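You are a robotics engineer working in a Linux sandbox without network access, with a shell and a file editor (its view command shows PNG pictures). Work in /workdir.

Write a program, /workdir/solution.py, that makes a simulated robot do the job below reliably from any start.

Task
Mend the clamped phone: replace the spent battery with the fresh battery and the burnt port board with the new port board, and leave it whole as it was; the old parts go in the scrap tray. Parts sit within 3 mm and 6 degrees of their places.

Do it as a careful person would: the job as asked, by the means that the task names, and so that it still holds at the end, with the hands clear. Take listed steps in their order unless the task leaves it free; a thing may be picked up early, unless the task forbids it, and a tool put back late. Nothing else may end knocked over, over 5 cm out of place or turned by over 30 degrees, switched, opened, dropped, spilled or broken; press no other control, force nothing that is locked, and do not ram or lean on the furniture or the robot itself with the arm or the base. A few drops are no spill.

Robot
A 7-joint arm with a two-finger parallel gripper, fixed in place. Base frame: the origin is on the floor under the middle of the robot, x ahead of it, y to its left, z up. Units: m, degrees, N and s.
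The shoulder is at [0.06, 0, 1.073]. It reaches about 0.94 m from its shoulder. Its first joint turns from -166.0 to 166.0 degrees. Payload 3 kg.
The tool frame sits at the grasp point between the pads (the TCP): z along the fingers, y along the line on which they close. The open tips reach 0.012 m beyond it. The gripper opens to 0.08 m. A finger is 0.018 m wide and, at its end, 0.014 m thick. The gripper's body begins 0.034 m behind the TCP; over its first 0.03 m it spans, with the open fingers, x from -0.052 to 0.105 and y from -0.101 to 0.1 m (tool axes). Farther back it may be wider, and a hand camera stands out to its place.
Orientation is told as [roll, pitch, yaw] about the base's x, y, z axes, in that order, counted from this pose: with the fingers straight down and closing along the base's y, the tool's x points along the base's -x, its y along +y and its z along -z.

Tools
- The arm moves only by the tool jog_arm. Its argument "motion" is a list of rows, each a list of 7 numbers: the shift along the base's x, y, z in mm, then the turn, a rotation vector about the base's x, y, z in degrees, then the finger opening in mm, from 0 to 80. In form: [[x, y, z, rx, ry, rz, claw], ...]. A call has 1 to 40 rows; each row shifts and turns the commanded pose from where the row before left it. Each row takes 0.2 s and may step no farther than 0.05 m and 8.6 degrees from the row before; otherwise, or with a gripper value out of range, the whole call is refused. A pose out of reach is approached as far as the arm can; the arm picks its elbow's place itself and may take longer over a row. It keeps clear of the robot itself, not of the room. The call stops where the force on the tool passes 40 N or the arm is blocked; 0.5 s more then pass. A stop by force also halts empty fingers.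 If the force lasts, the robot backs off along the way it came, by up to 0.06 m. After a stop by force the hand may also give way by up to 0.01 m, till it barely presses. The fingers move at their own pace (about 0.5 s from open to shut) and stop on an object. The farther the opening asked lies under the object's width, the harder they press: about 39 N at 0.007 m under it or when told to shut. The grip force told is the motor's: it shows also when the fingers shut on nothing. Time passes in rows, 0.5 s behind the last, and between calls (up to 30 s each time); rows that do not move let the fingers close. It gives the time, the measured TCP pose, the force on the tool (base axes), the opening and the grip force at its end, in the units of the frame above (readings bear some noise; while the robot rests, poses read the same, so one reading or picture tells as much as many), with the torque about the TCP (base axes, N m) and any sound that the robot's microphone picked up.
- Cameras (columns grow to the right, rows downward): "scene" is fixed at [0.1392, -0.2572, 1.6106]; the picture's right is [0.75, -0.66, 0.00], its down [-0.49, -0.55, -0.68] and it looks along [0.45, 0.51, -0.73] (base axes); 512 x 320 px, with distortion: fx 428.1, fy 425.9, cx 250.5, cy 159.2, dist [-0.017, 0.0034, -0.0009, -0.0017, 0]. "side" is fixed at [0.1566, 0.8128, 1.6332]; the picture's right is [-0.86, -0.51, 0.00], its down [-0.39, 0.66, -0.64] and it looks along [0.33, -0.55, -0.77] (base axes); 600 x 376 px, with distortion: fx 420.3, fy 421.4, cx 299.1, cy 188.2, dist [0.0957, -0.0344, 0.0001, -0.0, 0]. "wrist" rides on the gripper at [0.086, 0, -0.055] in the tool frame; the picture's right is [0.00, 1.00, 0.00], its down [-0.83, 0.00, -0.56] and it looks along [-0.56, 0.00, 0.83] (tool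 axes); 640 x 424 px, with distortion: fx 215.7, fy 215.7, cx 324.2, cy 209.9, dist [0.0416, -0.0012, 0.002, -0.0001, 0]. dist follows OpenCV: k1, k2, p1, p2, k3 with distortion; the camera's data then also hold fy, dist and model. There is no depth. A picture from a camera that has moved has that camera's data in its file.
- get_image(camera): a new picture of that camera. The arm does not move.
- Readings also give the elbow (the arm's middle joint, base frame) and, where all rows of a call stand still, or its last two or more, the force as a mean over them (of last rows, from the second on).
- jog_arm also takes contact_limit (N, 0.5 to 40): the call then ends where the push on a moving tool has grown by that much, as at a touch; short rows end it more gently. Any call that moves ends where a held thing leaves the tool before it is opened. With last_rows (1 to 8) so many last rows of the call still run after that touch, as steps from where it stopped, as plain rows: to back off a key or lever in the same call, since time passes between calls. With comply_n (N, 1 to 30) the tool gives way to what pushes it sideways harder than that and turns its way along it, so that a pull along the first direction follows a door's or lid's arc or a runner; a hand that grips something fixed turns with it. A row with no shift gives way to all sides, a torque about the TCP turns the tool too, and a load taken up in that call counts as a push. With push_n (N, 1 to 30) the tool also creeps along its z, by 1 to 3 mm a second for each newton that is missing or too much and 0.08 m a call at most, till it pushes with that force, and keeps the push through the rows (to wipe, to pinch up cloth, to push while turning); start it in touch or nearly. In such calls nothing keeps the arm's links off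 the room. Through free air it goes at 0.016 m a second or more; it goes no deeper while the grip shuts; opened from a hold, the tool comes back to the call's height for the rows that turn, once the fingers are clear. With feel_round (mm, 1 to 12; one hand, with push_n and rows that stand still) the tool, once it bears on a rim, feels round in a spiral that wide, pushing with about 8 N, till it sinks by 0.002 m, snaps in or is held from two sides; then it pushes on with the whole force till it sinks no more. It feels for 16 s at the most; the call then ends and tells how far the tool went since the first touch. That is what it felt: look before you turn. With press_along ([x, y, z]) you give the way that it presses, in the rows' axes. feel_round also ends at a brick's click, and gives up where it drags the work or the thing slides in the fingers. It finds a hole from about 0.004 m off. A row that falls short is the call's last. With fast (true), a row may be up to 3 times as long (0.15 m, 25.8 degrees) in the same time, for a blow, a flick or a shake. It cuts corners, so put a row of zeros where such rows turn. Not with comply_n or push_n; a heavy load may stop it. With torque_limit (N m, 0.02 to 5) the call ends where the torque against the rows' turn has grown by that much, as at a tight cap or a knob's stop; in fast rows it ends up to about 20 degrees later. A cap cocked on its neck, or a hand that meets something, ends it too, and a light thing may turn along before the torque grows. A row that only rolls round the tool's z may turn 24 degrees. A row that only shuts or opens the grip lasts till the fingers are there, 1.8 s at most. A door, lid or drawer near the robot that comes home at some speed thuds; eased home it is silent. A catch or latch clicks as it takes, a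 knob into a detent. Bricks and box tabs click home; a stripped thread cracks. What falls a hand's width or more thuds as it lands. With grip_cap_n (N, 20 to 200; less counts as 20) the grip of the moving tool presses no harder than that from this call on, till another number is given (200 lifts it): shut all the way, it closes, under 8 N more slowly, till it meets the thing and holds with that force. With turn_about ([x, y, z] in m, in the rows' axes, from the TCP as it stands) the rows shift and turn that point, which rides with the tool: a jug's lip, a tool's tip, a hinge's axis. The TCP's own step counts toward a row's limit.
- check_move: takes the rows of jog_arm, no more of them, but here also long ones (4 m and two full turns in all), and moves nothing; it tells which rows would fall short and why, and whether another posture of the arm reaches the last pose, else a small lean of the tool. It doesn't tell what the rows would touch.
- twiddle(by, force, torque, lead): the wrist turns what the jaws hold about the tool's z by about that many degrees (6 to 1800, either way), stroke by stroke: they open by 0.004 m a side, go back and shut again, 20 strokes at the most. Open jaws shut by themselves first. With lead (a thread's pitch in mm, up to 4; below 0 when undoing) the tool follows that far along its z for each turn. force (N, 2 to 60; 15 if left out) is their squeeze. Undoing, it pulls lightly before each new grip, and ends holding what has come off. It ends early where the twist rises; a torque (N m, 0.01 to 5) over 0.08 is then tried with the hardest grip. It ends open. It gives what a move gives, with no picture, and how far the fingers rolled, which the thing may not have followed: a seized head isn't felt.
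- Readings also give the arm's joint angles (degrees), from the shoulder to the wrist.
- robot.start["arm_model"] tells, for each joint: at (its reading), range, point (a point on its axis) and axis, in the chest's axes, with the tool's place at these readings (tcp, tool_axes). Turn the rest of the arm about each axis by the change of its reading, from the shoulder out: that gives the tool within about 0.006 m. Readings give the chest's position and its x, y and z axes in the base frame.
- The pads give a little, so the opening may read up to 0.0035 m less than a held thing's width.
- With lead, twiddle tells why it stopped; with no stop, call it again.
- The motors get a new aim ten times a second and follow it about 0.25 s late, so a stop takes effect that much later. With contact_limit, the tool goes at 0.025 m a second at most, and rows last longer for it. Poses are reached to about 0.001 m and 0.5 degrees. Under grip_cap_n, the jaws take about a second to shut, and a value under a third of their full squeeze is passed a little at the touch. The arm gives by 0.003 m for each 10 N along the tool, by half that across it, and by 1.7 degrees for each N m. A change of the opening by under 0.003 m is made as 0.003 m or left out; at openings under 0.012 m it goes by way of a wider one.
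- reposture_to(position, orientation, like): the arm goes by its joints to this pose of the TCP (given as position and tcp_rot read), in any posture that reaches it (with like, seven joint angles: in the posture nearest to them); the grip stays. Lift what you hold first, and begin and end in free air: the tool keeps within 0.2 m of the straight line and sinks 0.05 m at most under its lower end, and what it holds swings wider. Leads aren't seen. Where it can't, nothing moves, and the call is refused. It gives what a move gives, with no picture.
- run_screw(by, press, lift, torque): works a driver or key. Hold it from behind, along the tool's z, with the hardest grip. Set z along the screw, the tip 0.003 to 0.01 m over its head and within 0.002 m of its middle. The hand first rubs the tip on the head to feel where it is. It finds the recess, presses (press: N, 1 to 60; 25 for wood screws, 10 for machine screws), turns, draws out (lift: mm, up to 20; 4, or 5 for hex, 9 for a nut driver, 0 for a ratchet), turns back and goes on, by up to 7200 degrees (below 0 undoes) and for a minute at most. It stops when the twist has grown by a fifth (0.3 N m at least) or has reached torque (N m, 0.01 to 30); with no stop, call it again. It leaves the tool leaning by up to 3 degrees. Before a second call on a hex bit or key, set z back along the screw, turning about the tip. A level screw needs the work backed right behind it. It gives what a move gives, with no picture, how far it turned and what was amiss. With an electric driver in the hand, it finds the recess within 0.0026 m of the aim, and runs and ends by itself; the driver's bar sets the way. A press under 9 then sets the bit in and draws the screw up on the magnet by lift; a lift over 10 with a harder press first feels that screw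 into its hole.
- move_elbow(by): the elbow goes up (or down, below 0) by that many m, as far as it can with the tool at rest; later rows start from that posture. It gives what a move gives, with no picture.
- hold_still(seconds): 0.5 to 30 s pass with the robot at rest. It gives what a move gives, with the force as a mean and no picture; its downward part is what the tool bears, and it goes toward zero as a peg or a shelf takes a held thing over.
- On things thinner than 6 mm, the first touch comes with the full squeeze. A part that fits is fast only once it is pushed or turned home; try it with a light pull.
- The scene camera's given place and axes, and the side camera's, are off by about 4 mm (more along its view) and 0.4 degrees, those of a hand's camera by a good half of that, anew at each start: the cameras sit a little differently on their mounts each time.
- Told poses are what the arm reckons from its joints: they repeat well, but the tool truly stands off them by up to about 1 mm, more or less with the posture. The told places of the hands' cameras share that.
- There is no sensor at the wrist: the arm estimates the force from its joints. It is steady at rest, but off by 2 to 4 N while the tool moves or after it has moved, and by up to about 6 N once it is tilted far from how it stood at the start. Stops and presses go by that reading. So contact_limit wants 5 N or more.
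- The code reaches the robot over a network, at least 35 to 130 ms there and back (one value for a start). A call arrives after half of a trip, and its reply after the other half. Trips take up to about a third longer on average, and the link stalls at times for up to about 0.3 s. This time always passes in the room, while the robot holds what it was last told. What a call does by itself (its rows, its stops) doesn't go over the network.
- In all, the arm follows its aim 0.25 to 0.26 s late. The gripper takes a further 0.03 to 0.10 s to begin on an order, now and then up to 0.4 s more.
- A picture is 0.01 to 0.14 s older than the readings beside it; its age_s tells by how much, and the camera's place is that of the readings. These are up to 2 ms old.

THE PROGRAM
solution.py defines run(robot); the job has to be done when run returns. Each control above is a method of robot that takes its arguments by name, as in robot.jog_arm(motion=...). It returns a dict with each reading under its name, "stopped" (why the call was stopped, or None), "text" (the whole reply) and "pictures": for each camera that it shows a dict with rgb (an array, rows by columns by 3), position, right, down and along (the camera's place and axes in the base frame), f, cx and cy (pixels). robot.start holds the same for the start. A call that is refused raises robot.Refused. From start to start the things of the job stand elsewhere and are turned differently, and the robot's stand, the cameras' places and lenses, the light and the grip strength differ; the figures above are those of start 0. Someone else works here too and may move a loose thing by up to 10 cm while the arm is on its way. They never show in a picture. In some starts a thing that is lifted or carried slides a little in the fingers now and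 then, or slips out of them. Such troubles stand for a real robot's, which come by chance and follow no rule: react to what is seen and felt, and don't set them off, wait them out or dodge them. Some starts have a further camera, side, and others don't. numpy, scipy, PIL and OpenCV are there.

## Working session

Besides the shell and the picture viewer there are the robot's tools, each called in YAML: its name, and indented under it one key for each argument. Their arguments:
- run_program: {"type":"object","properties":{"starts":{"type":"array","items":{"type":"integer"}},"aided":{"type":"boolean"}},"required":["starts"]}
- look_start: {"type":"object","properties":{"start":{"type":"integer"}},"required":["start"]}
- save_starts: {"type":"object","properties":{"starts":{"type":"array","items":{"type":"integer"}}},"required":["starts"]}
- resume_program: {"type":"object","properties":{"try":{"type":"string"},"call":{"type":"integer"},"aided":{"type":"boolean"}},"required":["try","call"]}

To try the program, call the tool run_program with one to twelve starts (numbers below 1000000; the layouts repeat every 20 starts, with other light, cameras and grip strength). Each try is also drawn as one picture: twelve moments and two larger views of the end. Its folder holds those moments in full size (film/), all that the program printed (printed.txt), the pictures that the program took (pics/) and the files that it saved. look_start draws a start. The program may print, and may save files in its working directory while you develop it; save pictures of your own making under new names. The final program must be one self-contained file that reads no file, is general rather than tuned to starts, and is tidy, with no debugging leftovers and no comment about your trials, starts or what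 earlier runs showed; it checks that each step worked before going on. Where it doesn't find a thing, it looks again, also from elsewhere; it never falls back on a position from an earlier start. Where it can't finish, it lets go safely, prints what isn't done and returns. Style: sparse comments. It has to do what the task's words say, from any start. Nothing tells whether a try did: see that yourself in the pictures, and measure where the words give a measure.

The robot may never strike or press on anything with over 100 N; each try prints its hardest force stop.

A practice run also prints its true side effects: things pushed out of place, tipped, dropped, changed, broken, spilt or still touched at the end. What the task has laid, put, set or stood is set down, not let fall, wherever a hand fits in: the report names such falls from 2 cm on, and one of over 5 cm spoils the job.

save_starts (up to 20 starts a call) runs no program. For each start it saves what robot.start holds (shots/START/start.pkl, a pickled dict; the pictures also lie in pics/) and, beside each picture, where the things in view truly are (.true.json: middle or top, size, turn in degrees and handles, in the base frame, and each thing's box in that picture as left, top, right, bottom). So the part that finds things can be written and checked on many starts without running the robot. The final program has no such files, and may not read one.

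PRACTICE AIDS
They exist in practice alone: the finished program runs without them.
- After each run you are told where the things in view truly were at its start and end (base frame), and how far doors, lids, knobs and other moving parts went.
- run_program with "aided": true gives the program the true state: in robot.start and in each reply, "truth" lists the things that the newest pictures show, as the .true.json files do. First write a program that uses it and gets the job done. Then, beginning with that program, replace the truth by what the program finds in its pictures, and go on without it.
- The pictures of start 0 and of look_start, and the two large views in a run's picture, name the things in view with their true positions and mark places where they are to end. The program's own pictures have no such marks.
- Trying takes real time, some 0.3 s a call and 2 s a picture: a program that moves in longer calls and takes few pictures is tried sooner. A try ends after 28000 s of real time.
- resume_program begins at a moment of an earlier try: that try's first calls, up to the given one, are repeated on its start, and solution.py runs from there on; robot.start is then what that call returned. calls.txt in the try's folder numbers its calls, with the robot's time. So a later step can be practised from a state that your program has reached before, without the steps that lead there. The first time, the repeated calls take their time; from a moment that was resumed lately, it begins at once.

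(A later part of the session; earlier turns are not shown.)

```bash
cd /workdir && ls && cat mk.sh && wc -l src/*.py && cat src/1_vision.py src/2_things.py
```

```text
__pycache__
body.py
c0.npy
cal0.py
dev_tri.py
devlib.py
dr.sh
dv.py
e40.py
e41.py
e42.py
e43.py
e44.py
ed.py
final.py
geo.py
lastv.py
locs.py
mf2.py
mfit.py
mk.sh
ortho.py
pics
r1.py
res.py
runs
shots
show.py
sm.sh
solution.py
src
src_v1
src_v2
start0
t1.py
t30.py
t31.py
t32.py
t33.py
tmp
z1.py
#!/bin/sh
cd /workdir; cat src/[1-4]_*.py > final.py
if [ "$1" = final ]; then cp final.py solution.py; elif [ "$1" = drop ]; then cat final.py src/9_debug.py src/9_drop.py > solution.py; else cat final.py src/9_debug.py > solution.py; fi
python -m py_compile solution.py
  274 src/1_vision.py
  112 src/2_things.py
  158 src/3_arm.py
  458 src/4_job.py
   76 src/9_debug.py
   18 src/9_drop.py
 1096 total
"""Mend the clamped phone: a fresh battery and a new port board go in, the old ones to the tray.

Lengths are in mm, angles in degrees, poses are 4x4 matrices in the base frame. A thing's own
frame has its origin under its middle, x towards the phone's camera end and z up.
"""
from collections import Counter
from dataclasses import dataclass, replace

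import cv2
import numpy as np
from scipy.spatial.transform import Rotation


def pose_of(x=0.0, y=0.0, z=0.0, rx=0.0, ry=0.0, rz=0.0):
    pose = np.eye(4)
    pose[:3, :3] = Rotation.from_euler("xyz", [rx, ry, rz], degrees=True).as_matrix()
    pose[:3, 3] = x, y, z
    return pose


def inverse(pose):
    return np.linalg.inv(pose)


def apply(pose, points):
    return np.asarray(points, float) @ pose[:3, :3].T + pose[:3, 3]


def shifted(pose, shift):
    pose = pose.copy()
    pose[:3, 3] += shift
    return pose


def at_height(pose, z):
    return shifted(pose, [0, 0, z - pose[2, 3]])


def heading(pose):
    return np.degrees(np.arctan2(-pose[0, 1], pose[1, 1]))


def levelled(pose):
    return pose_of(*pose[:3, 3], rz=heading(pose))


def tilt(pose):
    return np.degrees(np.arccos(min(1.0, abs(pose[2, 2]))))


def difference(start, goal):
    """Shift and rotation vector, in base axes, that take one pose to another."""
    turn = Rotation.from_matrix(goal[:3, :3] @ start[:3, :3].T).as_rotvec(degrees=True)
    return np.r_[goal[:3, 3] - start[:3, 3], turn]


def moved(pose, step):
    pose = shifted(pose, step[:3])
    pose[:3, :3] = Rotation.from_rotvec(step[3:6], degrees=True).as_matrix() @ pose[:3, :3]
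    return pose


# ---------------------------------------------------------------- seeing

CHANNELS = {
    "light": lambda r, g, b: np.minimum(np.minimum(r, g), b),
    "dim": lambda r, g, b: -np.minimum(np.minimum(r, g), b),
    "black": lambda r, g, b: -np.maximum(np.maximum(r, g), b),
    "red": lambda r, g, b: r - np.maximum(g, b),
    "warm": lambda r, g, b: r - b,
    "blue": lambda r, g, b: b - r,
    "yellow": lambda r, g, b: np.minimum(r, g) - b,
    "purple": lambda r, g, b: 2 * (np.minimum(r, b) - g),
    "blueness": lambda r, g, b: (b - r) / (b + r + 10),
}
SKIP = -1.0
EDGE = np.dtype([("at", float, 3), ("out", float, 3), ("wall", float), ("channel", "U8")])


def edges(channel, points, outward, z, wall):
    rows = np.zeros(len(points), EDGE)
    rows["at"][:, :2], rows["at"][:, 2] = points, z
    rows["out"][:, :2], rows["wall"], rows["channel"] = outward, wall, channel
    return rows


def box(channel, x0, x1, y0, y1, z, wall=0.0, sides="xXyY", corner=1.0):
    """Edge points of a level rectangle that stands out in a channel.

    Where its side faces the camera, the edge is taken wall mm lower, or not at all (SKIP).
    """
    rows = []
    for side in sides:
        lo, hi = (y0, y1) if side in "xX" else (x0, x1)
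        run = np.linspace(lo + corner, hi - corner, int(np.clip((hi - lo) / 1.8, 2, 14)))
        fixed = np.full(len(run), {"x": x0, "X": x1, "y": y0, "Y": y1}[side])
        sign = 1 if side.isupper() else -1
        if side in "xX":
            rows.append(edges(channel, np.c_[fixed, run], (sign, 0), z, wall))
        else:
            rows.append(edges(channel, np.c_[run, fixed], (0, sign), z, wall))
    return np.concatenate(rows)


def disc(channel, x, y, radius, z, wall=0.0):
    angles = np.linspace(0, 2 * np.pi, 16 if radius < 8 else 28, endpoint=False)
    outward = np.c_[np.cos(angles), np.sin(angles)]
    return edges(channel, outward * radius + (x, y), outward, z, wall)


def arrow(channel, x0, x1, half, z):
    share = np.linspace(0.15, 0.75, 5)
    slant = np.array([half, x1 - x0]) / np.hypot(half, x1 - x0)
    flanks = [edges(channel, np.c_[x0 + share * (x1 - x0), s * half * (1 - share)],
                    slant * (1, s), z, 0) for s in (1, -1)]
    return np.concatenate([box(channel, x0, x1, -half, half, z, sides="x"), *flanks])


class View:
    """A picture with its camera; for the wrist camera also where the fingers were."""

    def __init__(self, picture, mount=None, tool=None, opening=0.0):
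        self.rgb = cv2.GaussianBlur(np.asarray(picture["rgb"], np.float32), (0, 0), 0.6)
        self.focal = np.array([picture["f"], picture.get("fy", picture["f"])])
        self.centre = np.array([picture["cx"], picture["cy"]])
        self.dist = np.array(picture.get("dist", np.zeros(5)), float)
        axes = np.array([picture["right"], picture["down"], picture["along"]], float).T
        self.told = pose_of(*np.array(picture["position"]) * 1000)
        self.told[:3, :3] = Rotation.from_matrix(axes).as_matrix()
        self.pose = self.told if mount is None else self.told @ mount
        self.tool, self.opening, self.cache = tool, opening, {}

    def channel(self, name):
        if name not in self.cache:
            self.cache[name] = CHANNELS[name](*cv2.split(self.rgb))
        return self.cache[name]

    def project(self, points):
        local = apply(inverse(self.pose), points)
        x, y = np.moveaxis(local[..., :2] / np.maximum(local[..., 2:], 1.0), -1, 0).clip(-3, 3)
        k1, k2, p1, p2, k3 = self.dist
        r = x * x + y * y
        gain = 1 + r * (k1 + r * (k2 + r * k3))
        bent = np.stack([x * gain + 2 * p1 * x * y + p2 * (r + 2 * x * x),
                         y * gain + 2 * p2 * x * y + p1 * (r + 2 * y * y)], -1)
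        return bent * self.focal + self.centre

    def sees(self, points):
        pixels = self.project(points)
        size = np.array(self.rgb.shape[1::-1])
        seen = np.all((pixels > 3) & (pixels < size - 4), -1)
        seen &= apply(inverse(self.pose), points)[..., 2] > 20
        if self.tool is None:
            return seen
        eye = apply(inverse(self.tool), self.pose[:3, 3])
        rays = apply(inverse(self.tool), points) - eye
        for face in (10.0, 0.0, -9.0):
            share = (face - eye[0]) / np.minimum(rays[..., 0], -1e-6)
            side = np.abs(eye[1] + share * rays[..., 1]) - self.opening / 2
            z = eye[2] + share * rays[..., 2]
            finger = (z < 13.5) & (side > -1.5) & (side < 17 + 1.2 * np.maximum(0, 6 - z))
            seen &= ~((share < 1) & (finger | (z < -27)))
        return seen

    def sample(self, name, pixels):
        pixels = pixels.astype(np.float32)
        return cv2.remap(self.channel(name), pixels[..., 0], pixels[..., 1], cv2.INTER_LINEAR,
                         borderMode=cv2.BORDER_REPLICATE)

    def match(self, model, pose, reach):
        """Find the model's edges within reach pixels of where the pose puts them."""
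        at, out = apply(pose, model["at"]), model["out"] @ pose[:3, :3].T
        sight = self.pose[:3, 3] - at
        slant = np.sum(sight * out, 1) / np.abs(sight @ pose[:3, 2])
        usable = self.sees(at) & ((model["wall"] >= 0) | (slant < 0.02))
        local = model["at"] - np.outer(model["wall"].clip(0) * (slant > 0), (0, 0, 1))
        model, local, out = model[usable], local[usable], out[usable]
        at = apply(pose, local)
        pixels = self.project(at)
        along = self.project(at + 0.2 * np.cross(pose[:3, 2], out)) - pixels
        along /= np.linalg.norm(along, axis=1, keepdims=True) + 1e-9
        normal = along[:, ::-1] * (1, -1)
        normal *= np.sign(np.sum(normal * (self.project(at + 0.2 * out) - pixels), 1))[:, None]
        steps = np.arange(-reach - 1.0, reach + 1.1, 0.5)
        profile = np.zeros((len(at), len(steps)))
        for name in np.unique(model["channel"]):
            k = model["channel"] == name
            line = pixels[k, None] + steps[:, None] * normal[k, None]
            profile[k] = sum(self.sample(name, line + s * along[k, None]) for s in (-1, 0, 1)) / 3
        fall = profile[:, :-2] - profile[:, 2:]
        before, middle, after, steps = fall[:, :-2], fall[:, 1:-1], fall[:, 2:], steps[2:-2]
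        peaks = np.where((middle >= before) & (middle >= after), middle, 0).clip(0)
        best = np.arange(len(at)), np.argmax(np.sqrt(peaks) * np.exp(-(steps / reach) ** 2 / 2), 1)
        bend = np.minimum(before[best] + after[best] - 2 * middle[best], -1e-6)
        offset = steps[best[1]] + 0.25 * np.clip((before[best] - after[best]) / bend, -1, 1)
        weight = np.clip((peaks[best] - 3) / 9, 0, 1)
        return local, pixels + offset[:, None] * normal, normal, weight


def fit(model, views, pose, spread, reaches=(5, 3, 2, 2), mount=None):
    """Fit a pose to the views' edges; spread is how far each of its six values may be off.

    With a mount given, the camera's place on the hand is fitted too. Returns the pose, the share
    of the edges that agree with it, and the mount.
    """
    spread = np.r_[spread, [] if mount is None else [3, 3, 4, 0.5, 0.5, 0.5]]
    values = np.zeros(len(spread))

    def unpack(values):
        if mount is not None:
            for view in views:
                view.pose = view.told @ mount @ pose_of(*values[6:])
        return pose @ pose_of(*values[:6])

    def misses(values):
        trial = unpack(values)
        return np.concatenate([np.sum((view.project(apply(trial, at)) - pixels) * normal, 1)
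                               for view, (at, pixels, normal, _) in zip(views, found)])

    for reach in reaches:
        found = [view.match(model, unpack(values), reach) for view in views]
        strength = np.concatenate([f[3] for f in found])
        miss = misses(values)
        slopes = np.array([misses(values + step) - miss
                           for step in np.eye(len(values)) * 0.01]).T / 0.01
        for width in (reach / 2, reach / 3, reach / 4):
            weight = strength / (1 + (miss / width) ** 2) ** 2 / 0.5 ** 2
            step = np.linalg.solve(slopes.T * weight @ slopes + np.diag(spread ** -2.0),
                                   -slopes.T @ (weight * miss) - values / spread ** 2)
            values, miss = values + step, miss + slopes @ step
    agreeing = np.sum(strength * (np.abs(miss) < 0.9)) / max(len(miss), 0.35 * len(model) * len(views))
    return unpack(values), agreeing, None if mount is None else mount @ pose_of(*values[6:])


def search(model, view, guess, radius, turn, cell, count=3):
    """Best (score, pose) pairs for the model in the plane of the guess, within radius and turn."""
    size = np.linalg.norm(model["at"][:, :2], axis=1).max()
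    near, margin = int(radius / cell) + 1, int(size / cell) + 2
    axis = np.arange(-near - margin, near + margin + 1) * cell
    x, y = np.meshgrid(axis, axis)
    bearings = np.arange(16) * np.pi / 8
    keys = [(name, round(z)) for name, z in zip(model["channel"], model["at"][:, 2])]
    responses = {}
    for name, z in set(keys):
        points = apply(guess, np.stack([x, y, np.full(x.shape, z)], -1))
        flat = cv2.GaussianBlur(view.sample(name, view.project(points)), (0, 0), 0.6)
        gy, gx = np.gradient(flat)
        scale = 1 / (np.hypot(gx, gy) + 6)
        hidden = ~view.sees(points)
        responses[name, z] = []
        for bearing in bearings:
            response = (-(gx * np.cos(bearing) + gy * np.sin(bearing)) * scale).clip(0) ** 2
            response = cv2.dilate(response.astype(np.float32), np.ones((3, 3))) * 0.7 + response * 0.3
            response[hidden] = 0.2
            responses[name, z].append((response * 60).astype(np.int16))
    width, best = 2 * near + 1, []
    for angle in np.linspace(-turn, turn, 2 * int(np.radians(turn) * size / cell / 1.5 + 1) + 1):
        turned = pose_of(rz=angle)
        starts = np.rint(apply(turned, model["at"])[:, :2] / cell).astype(int) + margin
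        out = apply(turned, model["out"])
        bins = np.rint(np.arctan2(out[:, 1], out[:, 0]) * 8 / np.pi).astype(int) % 16
        total = np.zeros((width, width), np.int16)
        for key, k, (i, j) in zip(keys, bins, starts):
            total += responses[key][k][j:j + width, i:i + width]
        for _ in range(2):
            j, i = np.unravel_index(np.argmax(total), total.shape)
            best.append((total[j, i] / 60 / len(model), (i - near) * cell, (j - near) * cell, angle))
            total[max(j - 6, 0):j + 7, max(i - 6, 0):i + 7] = 0
    kept = []
    for score, dx, dy, angle in sorted(best, reverse=True):
        if len(kept) < count and all(np.hypot(dx - k[1], dy - k[2]) > 5 * cell
                                     or 15 < abs(angle - k[3]) < 345 for k in kept):
            kept.append((score, dx, dy, angle))
    return [(score, guess @ pose_of(dx, dy, rz=angle)) for score, dx, dy, angle in kept]


# ---------------------------------------------------------------- the things

FINGERS_DOWN = np.diag([-1.0, 1.0, -1.0, 1.0])
TIP = 12.0  # from the TCP to the fingertips


@dataclass(frozen=True)
class Grip:
    """Where the TCP stands on a thing, and how wide the thing and the open fingers are there."""
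    x: float
    y: float
    z: float
    turn: float
    width: float
    opening: float
    slack: float = 0  # how far the fingers may be set off along the thing

    def hand(self, lean=0.0, flip=0.0):
        """The tool's pose; a leaning hand is set back and stands on its fingertips' corner."""
        corner = pose_of(-9 * np.sign(lean), 0, -TIP)
        stand = pose_of(self.x, self.y, self.z, rz=self.turn + flip)
        stand = stand @ pose_of(-self.slack * np.clip(lean / 8, -1, 1))
        return stand @ corner @ pose_of(ry=-lean) @ inverse(corner) @ FINGERS_DOWN


@dataclass(frozen=True, eq=False)
class Thing:
    name: str
    model: np.ndarray
    size: tuple  # length, width and height
    grips: tuple = (Grip(0, 0, 40, 0, 0, 80),)  # the first one also fits in the phone
    seat: tuple = (0, 0, 0)  # in the clamp's frame
    press: tuple = (0, 0)  # where fingertips push it home
    marks: tuple = ()  # x, y, z and range of blueness of patches that tell it from lookalikes
    squeeze: float = 60
    levels: tuple = (3, 16, 29)  # heights over the mat at which it is sought

    def corners(self):
        return np.array([(a * self.size[0] / 2, b * self.size[1] / 2, 0)
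                         for a in (-1, 1) for b in (-1, 1)])

    def shows_marks(self, view, pose):
        for x, y, z, low, high in self.marks:
            patch = apply(pose, [[(x + a, y + b, z) for a in (-1, 0, 1)] for b in (-1.5, 0, 1.5)])
            tint = np.median(view.sample("blueness", view.project(patch)))
            if view.sees(patch).all() and not low < tint < high:
                return False
        return True


def joined(*shapes):
    return np.concatenate(shapes)


def placed(model, shift):
    model = model.copy()
    model["at"] += shift
    return model


COVER = Thing("back cover", joined(
    box("purple", -81.15, 81.15, -37.7, 37.7, 6.9, wall=4, corner=11),
    disc("red", -4, 0, 14.8, 27.7), box("light", 48, 72.1, -15.1, 25, 7.9, corner=2),
    disc("black", 54.6, 17, 4, 8), disc("black", 65.1, 17, 4, 8)),
    size=(162, 75, 28.4), grips=(Grip(-4, 0, 22, 0, 38, 56), Grip(-4, 0, 22, 90, 38, 56)),
    seat=(0, 0, 28), press=(-4, 0))
SPEAKER = Thing("loudspeaker", joined(
    box("light", -5.8, 5.8, 3.8, 20.35, 6.7), box("light", -3.4, 3.4, -19.25, -8.6, 6.65),
    box("black", -8, 8, -28, 28, 6.2, wall=SKIP, corner=3)),
    size=(16, 56, 6.7), seat=(-68, 0, 27),
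    grips=(Grip(0, 0, 14.4, 0, 56, 63), *[Grip(0, y, 14.4, 90, 16, 23) for y in (0, -22, 22)]))
SHIELD = Thing("shield", joined(
    box("light", -12.9, 13.4, -23.15, 3, 4.55),
    *[disc(channel, x, 17, radius, 4.55) for x in (-0.2, 10.3)
      for channel, radius in (("light", 4.5), ("dim", 2.7))]),
    size=(38, 56, 4.5), seat=(55, 0, 29),
    grips=(Grip(0, 0, 12.8, 0, 56, 63), *[Grip(0, y, 12.8, 90, 38, 45) for y in (0, -22, 22)]))
FLEX = Thing("flex", joined(
    box("red", -51.5, 51.5, -6.03, 6.03, 3.35, sides="yY", corner=4),
    box("red", -51.5, 51.7, -6, 6, 3.4, sides="xX"), arrow("light", 38.2, 48, 4.5, 3.35),
    box("light", 51.5, 58.9, -7.08, 7.08, 3.3, wall=SKIP, sides="XyY"),
    box("black", -58.3, -51.5, -7, 7, 3.3, wall=SKIP, sides="xyY")),
    size=(117, 14, 3.4), grips=(Grip(52.8, -0.5, 12.6, 0, 14, 17), Grip(-54, 0, 12.6, 0, 14, 18)),
    seat=(-12, -12, 29), press=(52, 0), squeeze=20)
BATTERY_EDGES = joined(
    box("yellow", -41.05, -37.8, -27.1, 27.1, 4.75), box("yellow", 37.8, 41.05, -27.1, 27.1, 4.75),
    box("red", 42, 48, 8.9, 17.2, 2.7, sides="XyY"))
OLD_BATTERY = Thing(
    "spent battery", joined(BATTERY_EDGES, disc("dim", -9, -8, 15.8, 4.75)), size=(104, 56, 4.8),
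    grips=(Grip(0, 0, 13.7, 0, 56, 63, 28), Grip(-30, 0, 13.7, 0, 56, 63), Grip(30, 0, 13.7, 0, 56, 63)),
    seat=(-11, 0, 27), marks=((-9, 1, 4.75, -1, -0.22),))
NEW_BATTERY = replace(OLD_BATTERY, name="fresh battery", marks=((-20, 1, 4.75, -0.22, 0.3),),
                      model=joined(BATTERY_EDGES, box("dim", 19.5, 32.5, -22, -9, 4.75)))
GOLD_PAD, GOLD = box("warm", -0.7, 4.2, -17.05, -6.9, 1.45, sides="XyY"), (2.6, -12, 1.45, -1, -0.1)
OLD_PORT = Thing("burnt port board", joined(
    GOLD_PAD, box("black", -6.5, 6.5, -22, 11, 0.7, wall=0.7, sides="xXy"),
    box("black", -6.5, 6.5, 12.3, 20.7, 4.9, wall=4, sides="xXY")),
    size=(13, 44, 5), grips=(Grip(0, 22, 13.7, 90, 13, 19), Grip(0, 0, 12.2, 0, 43, 50)),
    seat=(-69, 0, 27), press=(3, 12), marks=(GOLD, (3.5, 0, 1, -1, 0.12)))
NEW_PORT = replace(OLD_PORT, name="new port board", marks=(GOLD, (3.5, 0, 1, 0.12, 1)), model=joined(
    GOLD_PAD, box("blue", -6.45, 6.45, -21.95, 12, 1.3, wall=1, sides="xXy"),
    box("black", -6.3, 6.3, 12.3, 20.75, 5, wall=3.5), box("black", -2.8, -0.8, -18.7, -16.6, 1.6),
    box("light", -6.3, 0.6, -4.2, 4.3, 3.7, wall=SKIP, sides="XyY")))
CLAMP_EDGES = joined(
    *[disc("light", x, y, 4.25, 11.5) for x in (-74.2, 74.2) for y in (-54.2, 54.2)],
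    box("red", -45.85, 45.85, 38, 53.85, 26.15, wall=SKIP, sides="xXY"),
    box("red", -45.85, 45.85, -53.85, -40, 26.15, wall=SKIP, sides="xXy"))
PHONE = Thing("clamped phone", joined(CLAMP_EDGES, placed(COVER.model, COVER.seat)), (168, 128, 56))
TRAY = Thing("scrap tray", box("red", -74.8, 74.8, -69.8, 69.8, 19.5, wall=15.5, corner=14),
             size=(144, 134, 20), levels=(0,))
```

```bash
cd /workdir && cat src/3_arm.py
```

```text
# ---------------------------------------------------------------- the arm

SHOULDER = np.array([60.0, 0.0, 1073.0])
WRIST_RANGE = (-110, 200)


class Mishap(Exception):
    """A step went wrong in a way that looking again and retrying may mend."""


class Stuck(Exception):
    """The job can't go on."""


def wrist_turn(hand):
    """The hand's heading from the arm's own, unwrapped along the range of the last joint."""
    inward = (SHOULDER - hand[:3, 3])[:2]
    return (heading(hand) - np.degrees(np.arctan2(-inward[1], -inward[0])) + 135) % 360 - 135


def in_reach(hand):
    """Whether the arm gets there with the elbow still a little bent."""
    wrist = apply(inverse(hand), SHOULDER) + [0, 0, 207]
    stretch = np.hypot(np.hypot(*wrist[:2]) - 88, wrist[2])
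    return stretch < 710 and WRIST_RANGE[0] - 1 < wrist_turn(hand) < WRIST_RANGE[1] + 1


def nearest_in_reach(hand):
    hand = moved(hand, [0, 0, 0, 0, 0, np.clip(wrist_turn(hand), *WRIST_RANGE) - wrist_turn(hand)])
    inward = (SHOULDER - hand[:3, 3]) * (1, 1, 0)
    nearer = (shifted(hand, inward * share) for share in np.arange(0, 0.5, 0.005))
    return next(filter(in_reach, nearer), hand)


class Arm:
    """Keeps the measured pose and the commanded one (aim); they differ by up to a millimetre."""

    def __init__(self, robot):
        self.robot = robot
        self.mount = np.eye(4)
        self.holding = self.snapped = False
        self.sounds = Counter()
        self.read(robot.start)
        self.aim, self.claw = self.pose, min(self.width, 80.0)

    def read(self, reply):
        self.pose = pose_of(*np.array(reply["position"]) * 1000, *reply["tcp_rot"]) @ FINGERS_DOWN
        self.width = reply["width"] * 1000
        self.force = np.array(reply["ft_force"], float)
        self.listen(reply)

    def listen(self, reply):
        for line in reply["text"].split("\n"):
            if line.startswith("heard") and ("snap" in line or "pop" in line):
                self.snapped = line.rfind("snap") > line.rfind("pop")
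                self.sounds.update(snap=line.count("snap"), pop=line.count("pop"))

    def view(self):
        """A wrist picture, taken once the arm has settled."""
        self.read(self.robot.hold_still(seconds=0.5))
        reply = self.robot.get_image(camera="wrist")
        self.listen(reply)
        return View(reply["pictures"]["wrist"], self.mount, self.pose, self.width)

    def jog(self, step, count=1, **options):
        """Repeat a shift and turn; tells whether the rows ran to their end."""
        reply = self.robot.jog_arm(motion=[[*map(float, step), float(self.claw)]] * count, **options)
        self.read(reply)
        self.aim = moved(self.aim, np.asarray(step, float) * count)
        if reply["stopped"]:
            way = np.asarray(step[:3]) / (np.linalg.norm(step[:3]) + 1e-9)
            self.aim = shifted(self.aim, way * (way @ (self.pose - self.aim)[:3, 3]))
            if np.abs(difference(self.aim, self.pose)).max() > 1.2:
                self.aim = self.pose
        if self.holding and (self.width < 5 or "left the tool" in str(reply["stopped"])):
            self.holding = False
            raise Mishap("the part slipped out of the fingers")
        return not reply["stopped"]

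    def go(self, goal, pace=35.0, **options):
        """Go straight to a pose; tells whether the hand got there."""
        step = difference(self.aim, goal)
        count = int(max(np.linalg.norm(step[:3]) / pace, np.linalg.norm(step[3:]) / 7)) + 1
        free = all(self.jog(step / count, min(40, count - done), **options)
                   for done in range(0, count, 40))
        error = difference(self.aim, self.pose)
        if np.abs(error).max() > 3:
            self.aim = self.pose
            return False
        if free and np.abs(step).max() > 8:
            self.aim = moved(self.aim, 0.2 * error)
        return free

    def lift(self, by, pace=10.0):
        return self.go(shifted(self.aim, [0, 0, by]), pace)

    def feel(self, goal, pace=5.0):
        """Go until something is touched; tells whether the way was free."""
        return self.go(goal, pace, contact_limit=6)

    def travel(self, goal, floor, opening=None):
        """Go to a pose by way of heights no lower than floor, and take the opening up there."""
        if self.aim[2, 3] < floor - 1 and not self.go(at_height(self.aim, floor), pace=20):
            raise Mishap("the hand can't rise")
        self.claw = opening or self.claw
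        stops = [at_height(goal, max(goal[2, 3], floor))]
        turn = wrist_turn(goal) - wrist_turn(self.aim)
        if abs(turn) > 120:
            halfway = np.r_[(stops[0] - self.aim)[:3, 3], 0, 0, turn] / 2
            stops.insert(0, nearest_in_reach(moved(self.aim, halfway)))
        if not all(self.go(stop) or self.feel(stop) for stop in stops):
            raise Mishap("the arm was stopped on its way")
        if goal[2, 3] < floor and not self.feel(goal):
            raise Mishap("something is in the way")

    def open(self, width):
        self.holding, self.claw = False, min(width, 80.0)
        self.jog(np.zeros(6))

    def shut(self, squeeze=60):
        self.claw = 0.0
        self.jog(np.zeros(6), 2, grip_cap_n=squeeze)

    def straddle(self, goal, depth):
        """Sink the open fingers beside a thing, aiming anew if they land on something."""
        aim = goal
        for enough in (1.3, 1.0, 0.7):
            if self.feel(aim, pace=1) or depth - (inverse(self.pose) @ goal)[2, 3] > enough:
                return True
            aim = shifted(aim, (goal - self.pose)[:3, 3] * (1, 1, 0))
            self.go(aim @ pose_of(z=-depth - 2), pace=3)
        return False

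    def pull(self):
        """Draw the held part straight up till it comes free."""
        for rows in (6, 3, 3):
            if self.jog([0, 0, 1.5, 0, 0, 0], rows) and self.aim[2, 3] - self.pose[2, 3] < 2.5:
                return True
        return False

    def push(self, limit, steer):
        """Push down until a snap or the limit, steering at first touch; then take the load off."""
        rest, start, load = self.force[2], self.aim[2, 3], 0.0
        inward = (SHOULDER - self.pose[:3, 3])[:2]
        inward /= np.linalg.norm(inward)
        self.snapped = False
        while load < limit and start - self.aim[2, 3] < 26 and not self.snapped:
            if load > 3.5 and steer:
                steer = steer()
                continue
            # Under load the arm yields outwards, so it is led inwards by as much.
            step = np.r_[0.2 * inward, -1.5] if load > 3.5 else (0, 0, -1.0)
            if not self.jog(np.r_[step, 0, 0, 0]):
                break
            load = self.force[2] - rest
        self.jog(difference(self.aim, self.pose))
```

```bash
cd /workdir && head -c 29000 src/4_job.py
```

```text
# ---------------------------------------------------------------- the job

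TRIES = 10
FORCES = (26, 30, 34, 37, 37)  # N, try by try
CARRY = 43  # a carried part's underside, over the mat
CLEAR = 84  # the empty hand's TCP, over the mat
OVER_BATTERY = 45  # the lowest TCP, over the mat, at which the fingers clear the battery
SURE = 0.5  # the share of a thing's edges that must be found
PARKING = {COVER: (0, -295), SPEAKER: (-55, -205), SHIELD: (45, -205), FLEX: (0, -135)}
IN_TRAY = {OLD_BATTERY: pose_of(-14, 16, 4), OLD_PORT: pose_of(-34, -38, 4, rz=-90)}
TAKEN_OUT = (COVER, SPEAKER, SHIELD, FLEX, OLD_BATTERY, OLD_PORT)
PUT_IN = (NEW_PORT, NEW_BATTERY, FLEX, SHIELD, SPEAKER, COVER)
STANCES = sorted(((lean, flip) for lean in range(-30, 13, 2) for flip in (0, 180)),
                 key=lambda stance: abs(stance[0]) + stance[1] / 14)


def recognise(thing, view, guess, radius, turn, cell, spread, heights=(0,)):
    """The pose near the guess that best explains the view, or None."""
    best, found = 0.0, None
    for height in heights:
        for score, pose in search(thing.model, view, shifted(guess, [0, 0, height]), radius, turn, cell):
            pose, agreement, _ = fit(thing.model, [view], pose, spread)
            merit = agreement + score - abs(heading(inverse(guess) @ pose)) / 2000
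            if agreement > SURE and merit > best and thing.shows_marks(view, pose):
                best, found = merit, pose
    return found


def purple_spots(view):
    """Rough places of the purple patches in a view, were each the back cover; largest first."""
    mask = view.channel("purple") > 0.25 * view.rgb[..., 1] + 8
    mask = cv2.morphologyEx(mask.astype(np.uint8), cv2.MORPH_CLOSE, np.ones((3, 3)))
    _, _, stats, middles = cv2.connectedComponentsWithStats(mask)
    spots = []
    for k in 1 + np.argsort(-stats[1:, cv2.CC_STAT_AREA])[:2]:
        ray = view.pose[:3, :3] @ np.r_[(middles[k] - view.centre) / view.focal, 1]
        area = stats[k, cv2.CC_STAT_AREA]
        if area > 40 and ray[2] < -0.1:
            spots.append(view.pose[:3, 3] + ray * view.focal[0] * np.sqrt(9500 * -ray[2] / area))
    return spots


class Job:
    def __init__(self, robot):
        self.robot, self.arm = robot, Arm(robot)
        self.clamp = None
        self.last = {}  # where each thing was last seen
        self.seats = {}
        self.misses = Counter()  # failed grips in a row, for each part
        self.opening = 80  # the opening with which the held part was taken

    def height(self, over_mat):
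        return self.clamp[2, 3] + over_mat

    def view(self):
        """A wrist picture; near the clamp, the camera's place is corrected by the clamp itself."""
        view = self.arm.view()
        if self.seats and np.linalg.norm((view.tool - self.clamp)[:2, 3]) < 130:
            seen, agreement, _ = fit(CLAMP_EDGES, [view], self.clamp, (0.7, 0.7, 0.7, 0.04, 0.04, 0.1),
                                     (3, 2, 2))
            if agreement > 0.3:
                view.pose = self.clamp @ inverse(seen) @ view.pose
        return view

    def look(self, frame, x, z, y=0, **turn):
        """A view from the TCP at x, y and z in the frame, with the hand turned about its origin."""
        goal = frame @ pose_of(**turn) @ pose_of(x, y, z) @ FINGERS_DOWN
        floor = goal[2, 3] if self.clamp is None else self.height(CLEAR)
        self.arm.travel(nearest_in_reach(at_height(goal, max(goal[2, 3], floor))), floor, 80)
        return self.view()

    def find_phone(self):
        high = max(self.arm.pose[2, 3], 1020.0)
        pictures = self.robot.start["pictures"]
        hints = [spot for name in ("scene", "side", "wrist") if name in pictures
                 for spot in purple_spots(View(pictures[name]))]
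        hints += [apply(pose_of(rz=bearing), [600, 0, high - 250]) for bearing in (0, 45, -45, 90, -90)]
        for hint in hints:
            if not 300 < np.hypot(*hint[:2]) < 1050:
                continue
            frame = pose_of(*hint[:2] * min(1, 750 / np.hypot(*hint[:2])), high,
                            rz=np.degrees(np.arctan2(hint[1], hint[0])))
            view = self.look(frame, -50, 0)
            for spot in purple_spots(view):
                sight = (spot - view.pose[:3, 3]) / (spot[2] - view.pose[2, 3])
                poses = [recognise(PHONE, view, pose_of(*(spot + sight * dz - [0, 0, 35])), 45, 180, 3.5,
                                   (8, 8, 20, 0.5, 0.5, 5)) for dz in range(-60, 61, 20)]
                fits = [fit(PHONE.model, [view], p, (8, 8, 20, 0.5, 0.5, 5)) for p in poses if p is not None]
                if fits and max(f[1] for f in fits) > 0.65:
                    return levelled(max(fits, key=lambda f: f[1])[0])
        raise Stuck("the clamped phone wasn't found")

    def calibrate(self):
        """Fit the clamp's pose and the wrist camera's true place to views from all round."""
        self.clamp = self.find_phone()
        near = recognise(PHONE, self.look(self.clamp, 15, 125), self.clamp, 25, 8, 2,
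                         (8, 8, 15, 0.5, 0.5, 5), heights=(-12, 0, 12))
        if near is None:
            raise Mishap("the phone isn't where it seemed to be")
        self.clamp = levelled(near)
        views = [self.look(self.clamp, x, z, y=y, rx=roll, rz=turn) for x, y, z, roll, turn in (
            (-20, 70, 100, 0, 0), (20, 0, 115, -25, 0), (20, 0, 115, 25, 0), (20, -70, 100, 0, 0),
            (30, 0, 100, 0, -45), (30, 0, 100, 0, 45), (40, 50, 100, 0, 90), (40, 0, 110, 0, 135))]
        clamp, agreement, mount = fit(PHONE.model, views, self.clamp, (5, 5, 5, 0.05, 0.05, 2),
                                      (8, 8, 6, 4, 3, 2, 2), np.eye(4))
        if agreement < 0.6:
            raise Mishap("the views of the phone don't agree")
        self.clamp, self.arm.mount = levelled(clamp), mount
        rise = [0, 0, self.feel_knob()]
        self.clamp = shifted(self.clamp, rise)
        self.arm.mount = inverse(views[0].told) @ shifted(views[0].pose, rise)
        self.seats = {part: self.clamp @ pose_of(*part.seat) for part in TAKEN_OUT + PUT_IN}
        self.last = {part: self.seats[part] for part in TAKEN_OUT}

    def feel_knob(self):
        """How much higher the shut fingertips find the cover's knob than the camera does."""
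        arm = self.arm
        touch = self.clamp @ pose_of(*COVER.press, COVER.seat[2] + COVER.size[2] + TIP) @ FINGERS_DOWN
        arm.shut()
        arm.travel(shifted(touch, [0, 0, 5]), self.height(CLEAR))
        if arm.feel(shifted(touch, [0, 0, -8]), pace=1) or abs(arm.pose[2, 3] - touch[2, 3]) > 4:
            raise Mishap("the cover's knob isn't felt where it is seen")
        arm.lift(-2.5)
        return arm.pose[2, 3] - touch[2, 3]

    def inspect(self, thing, guess):
        """The thing's exact pose from three close views, or None if it isn't at the guess."""
        grip = thing.grips[0]
        frame = levelled(guess) @ pose_of(grip.x, grip.y, 0, rz=grip.turn)
        spread = (3, 3, 0.5, 0.2, 0.2, 5) if thing is TRAY else (3, 3, 5, 3, 3, 5)
        views = [self.look(frame, 30, grip.z + 50)]
        pose = recognise(thing, views[0], guess, 22, 20, 1 + max(thing.size) / 160, spread)
        if pose is None:
            return None
        views += [self.look(frame, -5, grip.z + 25, rz=turn) for turn in (-22, 22)]
        sight = (pose - views[0].pose)[:3, 3]
        starts = [shifted(levelled(pose), sight * dz / sight[2]) for dz in (-5, 5) if thing is not TRAY]
        pose, agreement, _ = max((fit(thing.model, views, start, spread, (6, 5, 3, 2, 2))
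                                  for start in (pose, *starts)), key=lambda found: found[1])
        if agreement < SURE:
            return None
        level, level_agreement, _ = fit(thing.model, views, levelled(pose), (3, 3, 5, 0.03, 0.03, 5))
        rise = np.ptp(apply(pose, thing.corners())[:, 2])
        return level if rise < 0.7 or (rise < 2.5 and level_agreement > agreement - 0.15) else pose

    def locate(self, thing):
        """Look where the thing was last seen, then round that place, then along the bench."""
        guess = self.last.get(thing)
        pose = None if guess is None else self.inspect(thing, guess)
        places = [self.clamp @ pose_of(x, y) for x in (-20, -90, 60) for y in (190, 350, 0, -170, -330)]
        if guess is not None:
            places.sort(key=lambda place: np.linalg.norm((place - guess)[:2, 3]))
            places.insert(0, pose_of(*guess[:2, 3], self.height(0), rz=heading(self.clamp)))
        for place in places:
            if pose is not None:
                break
            view = self.look(place, -20, 135)
            if guess is not None:
                place = pose_of(*place[:3, 3], rz=heading(guess))
            rough = recognise(thing, view, place, 135, 45 if thing is TRAY else 180,
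                              1.1 + max(thing.size) / 120, (5, 5, 8, 3, 3, 5), thing.levels)
            if rough is not None:
                pose = self.inspect(thing, at_height(rough, self.height(0)) if thing is TRAY else rough)
        if pose is None:
            raise Stuck(f"the {thing.name} wasn't found")
        self.last[thing] = pose
        return pose

    def bare_mat(self, x, y):
        """A 2 mm grid of points round a place in the clamp's frame, and which of them are bare mat."""
        view = self.look(self.clamp @ pose_of(min(x, 0), y), 0, 160)
        grid = np.meshgrid(np.arange(-250, 200, 2.0), np.arange(-200, 200, 2.0) + y, 0)
        points = np.concatenate(grid, -1)
        seen = apply(self.clamp, points)
        bare = (view.sample("blueness", view.project(seen)) > 0.2) & view.sees(seen)
        return points, cv2.medianBlur(bare.astype(np.uint8), 3)

    def free_spot(self, part):
        """A pose on bare mat and in easy reach, as near as can be to the part's parking place."""
        wanted = PARKING.get(part, (-150, 110))
        points, bare = self.bare_mat(*wanted)
        margin = (22, 8) if part.grips[0].turn == 0 else (14, 20)
        room = np.ones((int(part.size[1] / 2 + margin[0]) | 1, int(part.size[0] / 2 + margin[1]) | 1))
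        points = points[cv2.erode(bare, room, borderValue=0) > 0]
        stretch = np.linalg.norm((apply(self.clamp, points) - SHOULDER)[:, :2], axis=1)
        points = points[stretch + part.grips[0].x < 780]
        if not len(points):
            raise Mishap(f"there is no room for the {part.name}")
        return self.clamp @ pose_of(*points[np.argmin(np.linalg.norm(points[:, :2] - wanted, axis=1))])

    def way_clear(self, part, pose):
        """The shift, in the levelled pose's frame, that best gets the part away from other things."""
        points, bare = self.bare_mat(*(inverse(self.clamp) @ pose)[:2, 3])
        points = apply(inverse(levelled(pose)) @ self.clamp, points[bare == 0])[:, :2]

        def under(shift, margin):
            return np.all(np.abs(points - shift) < np.array(part.size[:2]) / 2 + margin, axis=1)

        points = points[~under(0, 4)]
        ways = [length * np.array([np.cos(angle), np.sin(angle)])
                for length in (0, 15, 30, 45, 60) for angle in np.arange(16) * np.pi / 8]
        return min(ways, key=lambda way: under(way, 22).sum() + np.linalg.norm(way)
                   + 5 * sum(under(way * share, 2).sum() for share in (0.3, 0.6, 1)))

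    def locate_clear(self, part):
        """Locate a part; after a missed grip on the mat, draw it clear under the fingertips."""
        arm, pose = self.arm, self.locate(part)
        if not self.misses[part] or apply(pose, part.corners())[:, 2].min() > self.height(2.5):
            return pose
        way = self.way_clear(part, pose)
        length = np.linalg.norm(way)
        if not length:
            return pose
        edge = np.min(np.array(part.size[:2]) / 2 * length / (np.abs(way) + 1e-6))
        tips = levelled(pose) @ pose_of(*way / length * (0.7 * edge + 6))
        tips = tips @ pose_of(rz=np.degrees(np.arctan2(way[1], way[0]) + np.pi / 2) % 180 - 90)
        tips = nearest_in_reach(at_height(tips, self.height(TIP)) @ FINGERS_DOWN)
        shift = levelled(pose)[:3, :2] @ way
        arm.shut()
        arm.travel(shifted(tips, [0, 0, 35]), self.height(CLEAR))
        arm.feel(shifted(tips, [0, 0, -3]), pace=1)
        arm.lift(-2.5)
        arm.go(shifted(arm.aim, shift), pace=2, contact_limit=12)
        self.last[part] = shifted(pose, shift)
        return self.locate(part)

    def in_hand(self, part, held):
        """Measure the held part's pose; held is where it should be in the tool's frame."""
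        view, guess = self.view(), self.arm.pose @ held
        tilts = (0.3, 2) if abs(held[1, 1]) > 0.7 else (2, 0.3)
        pose, agreement, _ = fit(part.model, [view], guess, (2, 2, 2, *tilts, 3 if part is COVER else 0.5))
        slid = recognise(part, view, guess, 9, 6, 0.8, (3, 3, 3, 3, 3, 3)) if agreement < 0.8 else None
        if slid is None and agreement < 0.8 * SURE:
            raise Mishap(f"the {part.name} doesn't show between the fingers")
        return inverse(self.arm.pose) @ (pose if slid is None else slid)

    def hand_fits(self, hand):
        """Whether the arm reaches the pose and the gripper's body stays over the mat and clamp."""
        body = apply(inverse(self.clamp) @ hand,
                     [(x, y, -34) for x in (-52, 0, 105) for y in (-101, -50, 0, 50, 101) if x < 99 or abs(y) < 99])
        over_clamp = np.all(np.abs(body[:, :2]) < (95, 75), axis=1)
        return in_reach(hand) and np.all(body[:, 2] > np.where(over_clamp, 36, 10))

    def choose_grip(self, part, pose, goal):
        """The plainest grip that serves at the pose and at the goal; after misses, another one."""
        first = max(self.misses[part] - 1, 0) % len(part.grips)
        for grip in part.grips[first:] + part.grips[:first]:
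            for stance in STANCES:
                hand = grip.hand(*stance)
                if self.hand_fits(pose @ hand) and self.hand_fits(goal @ hand):
                    return grip, pose @ hand
        self.misses[part] += 1
        raise Mishap(f"the hand doesn't fit at the {part.name}")

    def pick(self, part, pose, goal):
        """Take the part and lift it; returns its pose in the tool's frame."""
        arm = self.arm
        grip, hand = self.choose_grip(part, pose, goal)
        depth = part.size[2] + TIP - grip.z
        self.misses[part] += 1
        arm.travel(hand @ pose_of(z=-depth - 3), self.height(CLEAR), grip.opening)
        again, agreement, _ = fit(part.model, [self.view()], pose, (2, 2, 0.5, 0.2, 0.2, 1))
        if agreement < 0.8 * SURE or np.linalg.norm((again - pose)[:3, 3]) > 2:
            raise Mishap(f"the {part.name} has moved")
        if not arm.straddle(hand, depth):
            raise Mishap(f"the fingers don't get round the {part.name}")
        held = inverse(arm.pose) @ fit(part.model, [self.view()], pose, (2, 2, 2, 0.05, 0.05, 0.5))[0]
        self.opening = grip.opening
        arm.shut(part.squeeze)
        if not -4.5 < arm.width - grip.width < 2:
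            raise Mishap(f"the {part.name} isn't well between the fingers")
        arm.holding = True
        if not arm.pull():
            raise Mishap(f"the {part.name} won't come up")
        held = self.in_hand(part, held)
        self.misses[part] = 0
        return held

    def carry(self, part, held, goal):
        """Bring the part level over the goal; returns its pose in the tool's frame."""
        hand = at_height(goal, self.height(CARRY)) @ inverse(held)
        try:
            self.arm.travel(hand, hand[2, 3])
        finally:
            self.last[part] = at_height(levelled(self.arm.pose @ held), self.height(10))
        return self.in_hand(part, held)

    def lay(self, part, held, goal):
        hand = goal @ inverse(held)
        self.last[part] = goal
        if self.arm.feel(shifted(hand, [0, 0, 3])):
            self.arm.feel(shifted(hand, [0, 0, -4]), pace=1)
        self.release()

    def release(self):
        self.arm.open(max(self.opening, self.arm.width + 4))
        self.arm.lift(12, pace=4)

    def park(self, part):
        goal = self.free_spot(part)
        held = self.pick(part, self.locate_clear(part), goal)
        self.lay(part, self.carry(part, held, goal), goal)

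    def parked(self, part):
        pose = inverse(self.clamp) @ self.locate(part)
        return pose[2, 3] < 5 and tilt(pose) < 4 and abs(pose[1, 3]) > 90

    def scrap(self, part):
        tray = self.locate(TRAY)
        held = self.pick(part, self.locate_clear(part), tray @ IN_TRAY[part])
        held = self.carry(part, held, tray @ IN_TRAY[part])
        view = self.view()
        if fit(TRAY.model, [view], tray, (1, 1, 0.3, 0.1, 0.1, 0.5))[1] < 0.3:
            seen = recognise(TRAY, view, tray, 130, 45, 3, (5, 5, 0.5, 0.1, 0.1, 5))
            if seen is not None and in_reach(seen @ IN_TRAY[part] @ inverse(held)):
                tray = self.last[TRAY] = seen
                held = self.carry(part, held, tray @ IN_TRAY[part])
        self.lay(part, held, tray @ IN_TRAY[part])

    def scrapped(self, part):
        corners = apply(self.locate(part), part.corners() * (0.85, 1, 1))
        corners = apply(inverse(self.locate(TRAY)), corners)
        return np.all(np.abs(corners[:, :2]) < np.array(TRAY.size[:2]) / 2 + 2) and corners[:, 2].max() < 14

    def insert(self, part, force, again):
        """Bring the part to its seat and push it home; tells whether it may be in."""
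        arm, seat = self.arm, self.seats[part]
        pose = self.locate_clear(part)
        if not again and max(self.offset(part, pose)) < 2:
            return True
        if not np.allclose(self.choose_grip(part, pose, seat)[1], pose @ part.grips[0].hand()):
            self.park(part)
            return False
        held = self.carry(part, self.pick(part, pose, seat), seat)
        self.last[part] = seat
        for over in (7, 3):
            hand = shifted(seat, [0, 0, over]) @ inverse(held)
            if part is FLEX:
                hand = at_height(hand, self.height(OVER_BATTERY + over - 3))
            if not arm.feel(hand, pace=2):
                arm.lift(2)
            held = self.in_hand(part, held)
        arm.go(at_height(seat @ inverse(held), arm.aim[2, 3]))
        if part is FLEX:  # pushed in the grip, it would bring the fingers against the battery
            arm.snapped = False
            self.steer(part, held)
        else:
            arm.push(force, lambda: self.steer(part, held))
        self.release()
        return arm.snapped

    def steer(self, part, held):
        """Slide the lightly pressed part till it lies right over its seat."""
        arm, seat = self.arm, self.seats[part]
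        for _ in range(4):
            pose = arm.pose @ self.in_hand(part, held)
            if self.offset(part, pose)[0] < 0.55 or arm.snapped:
                break
            arm.jog(difference(arm.pose, seat @ inverse(pose) @ arm.pose) * (0.8, 0.8, 0, 0, 0, 0.8))

    def press(self, part, pose, force):
        """Press the part home with the shut fingertips."""
        arm = self.arm
        arm.shut()
        tips = levelled(pose) @ pose_of(*part.press, part.size[2] + TIP, rz=part.grips[0].turn)
        arm.travel(shifted(tips, [0, 0, 3]) @ FINGERS_DOWN, self.height(CLEAR))
        arm.push(force, lambda: self.steer(part, inverse(tips @ FINGERS_DOWN) @ pose))
        arm.lift(12)

    def secure(self, part, force, snapped):
        """Tells whether the part is home, after pressing it if it only lies on its seat."""
        pose = self.locate(part)
        beside, over = self.offset(part, pose)
        if beside < 2.5 and over < 3 and not (snapped and over < 0.7):
            self.press(part, pose, force)
            beside, over = self.offset(part, self.locate(part))
        return beside < 1.5 and over < 0.7

    def offset(self, part, pose):
        """How far the pose lies beside the part's seat and over it, at its worst corner."""
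        errors = apply(inverse(self.seats[part]) @ pose, part.corners()) - part.corners()
        return np.abs(errors[:, :2]).max(), errors[:, 2].max()

    def attempt(self, step, *arguments):
        try:
            outcome = step(*arguments)
            return outcome is None or bool(outcome)
        except Mishap as mishap:
            print(f"{mishap}; trying again")
            self.let_go()
            return False

    def let_go(self):
        """Set down whatever is held, open the fingers and lift the hand."""
        arm = self.arm
        try:
            if arm.holding:
                arm.feel(at_height(arm.aim, self.height(TIP - 2)), pace=2)
        except Mishap as mishap:
            print(mishap)
        arm.open(max(arm.claw, arm.width + 5))
        if self.clamp is not None and arm.pose[2, 3] < self.height(CLEAR):
            arm.lift(self.height(CLEAR) - arm.aim[2, 3])

    def take_out(self, part):
        move, done = (self.park, self.parked) if part in PARKING else (self.scrap, self.scrapped)
        for _ in range(TRIES):
            if (self.attempt(move, part) or part in IN_TRAY) and self.attempt(done, part):
                return True
        raise Stuck(f"the {part.name} couldn't be taken out and put aside")

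    def put_in(self, part):
        """Tells whether the part went home with nothing heard to come loose meanwhile."""
        self.arm.sounds.clear()
        for k, force in enumerate(FORCES):
            if self.attempt(self.secure, part, force, self.attempt(self.insert, part, force, k > 0)):
                return self.arm.sounds["pop"] < max(self.arm.sounds["snap"], 1)
        return False

    def survey(self):
        if not any(self.attempt(self.calibrate) for _ in range(3)):
            raise Stuck("the phone couldn't be measured")
        for thing in (NEW_PORT, NEW_BATTERY, TRAY):
            self.attempt(lambda: self.locate(thing) is not None)

    def work(self, plan):
        """Go through the plan; where a part won't go in, lay bare what is under it and begin anew."""
        self.survey()
        restarts = 3
        while plan:
            step, part = plan[0]
            if step(self, part):
                del plan[0]
                continue
            if not restarts:
                raise Stuck(f"the {part.name} couldn't be pushed home")
            restarts -= 1
            print(f"something may be loose under the {part.name}; opening the phone again")
            over = [p for p in reversed(PUT_IN[:PUT_IN.index(part) + 1]) if p in PARKING]
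            plan[:] = plan_for(over)


def plan_for(taken_out):
    return [(Job.take_out, part) for part in taken_out] + [(Job.put_in, part) for part in PUT_IN]


def run(robot):
    job, plan = Job(robot), plan_for(TAKEN_OUT)
    try:
        job.work(plan)
        print("The phone is mended.")
    except (Stuck, robot.Refused) as reason:
        left = (f"{'put in' if step is Job.put_in else 'take out'} the {part.name}" for step, part in plan)
        print(f"Stopped: {reason}. Not done: {'; '.join(left)}.")
    job.let_go()
    job.arm.lift(80)
```

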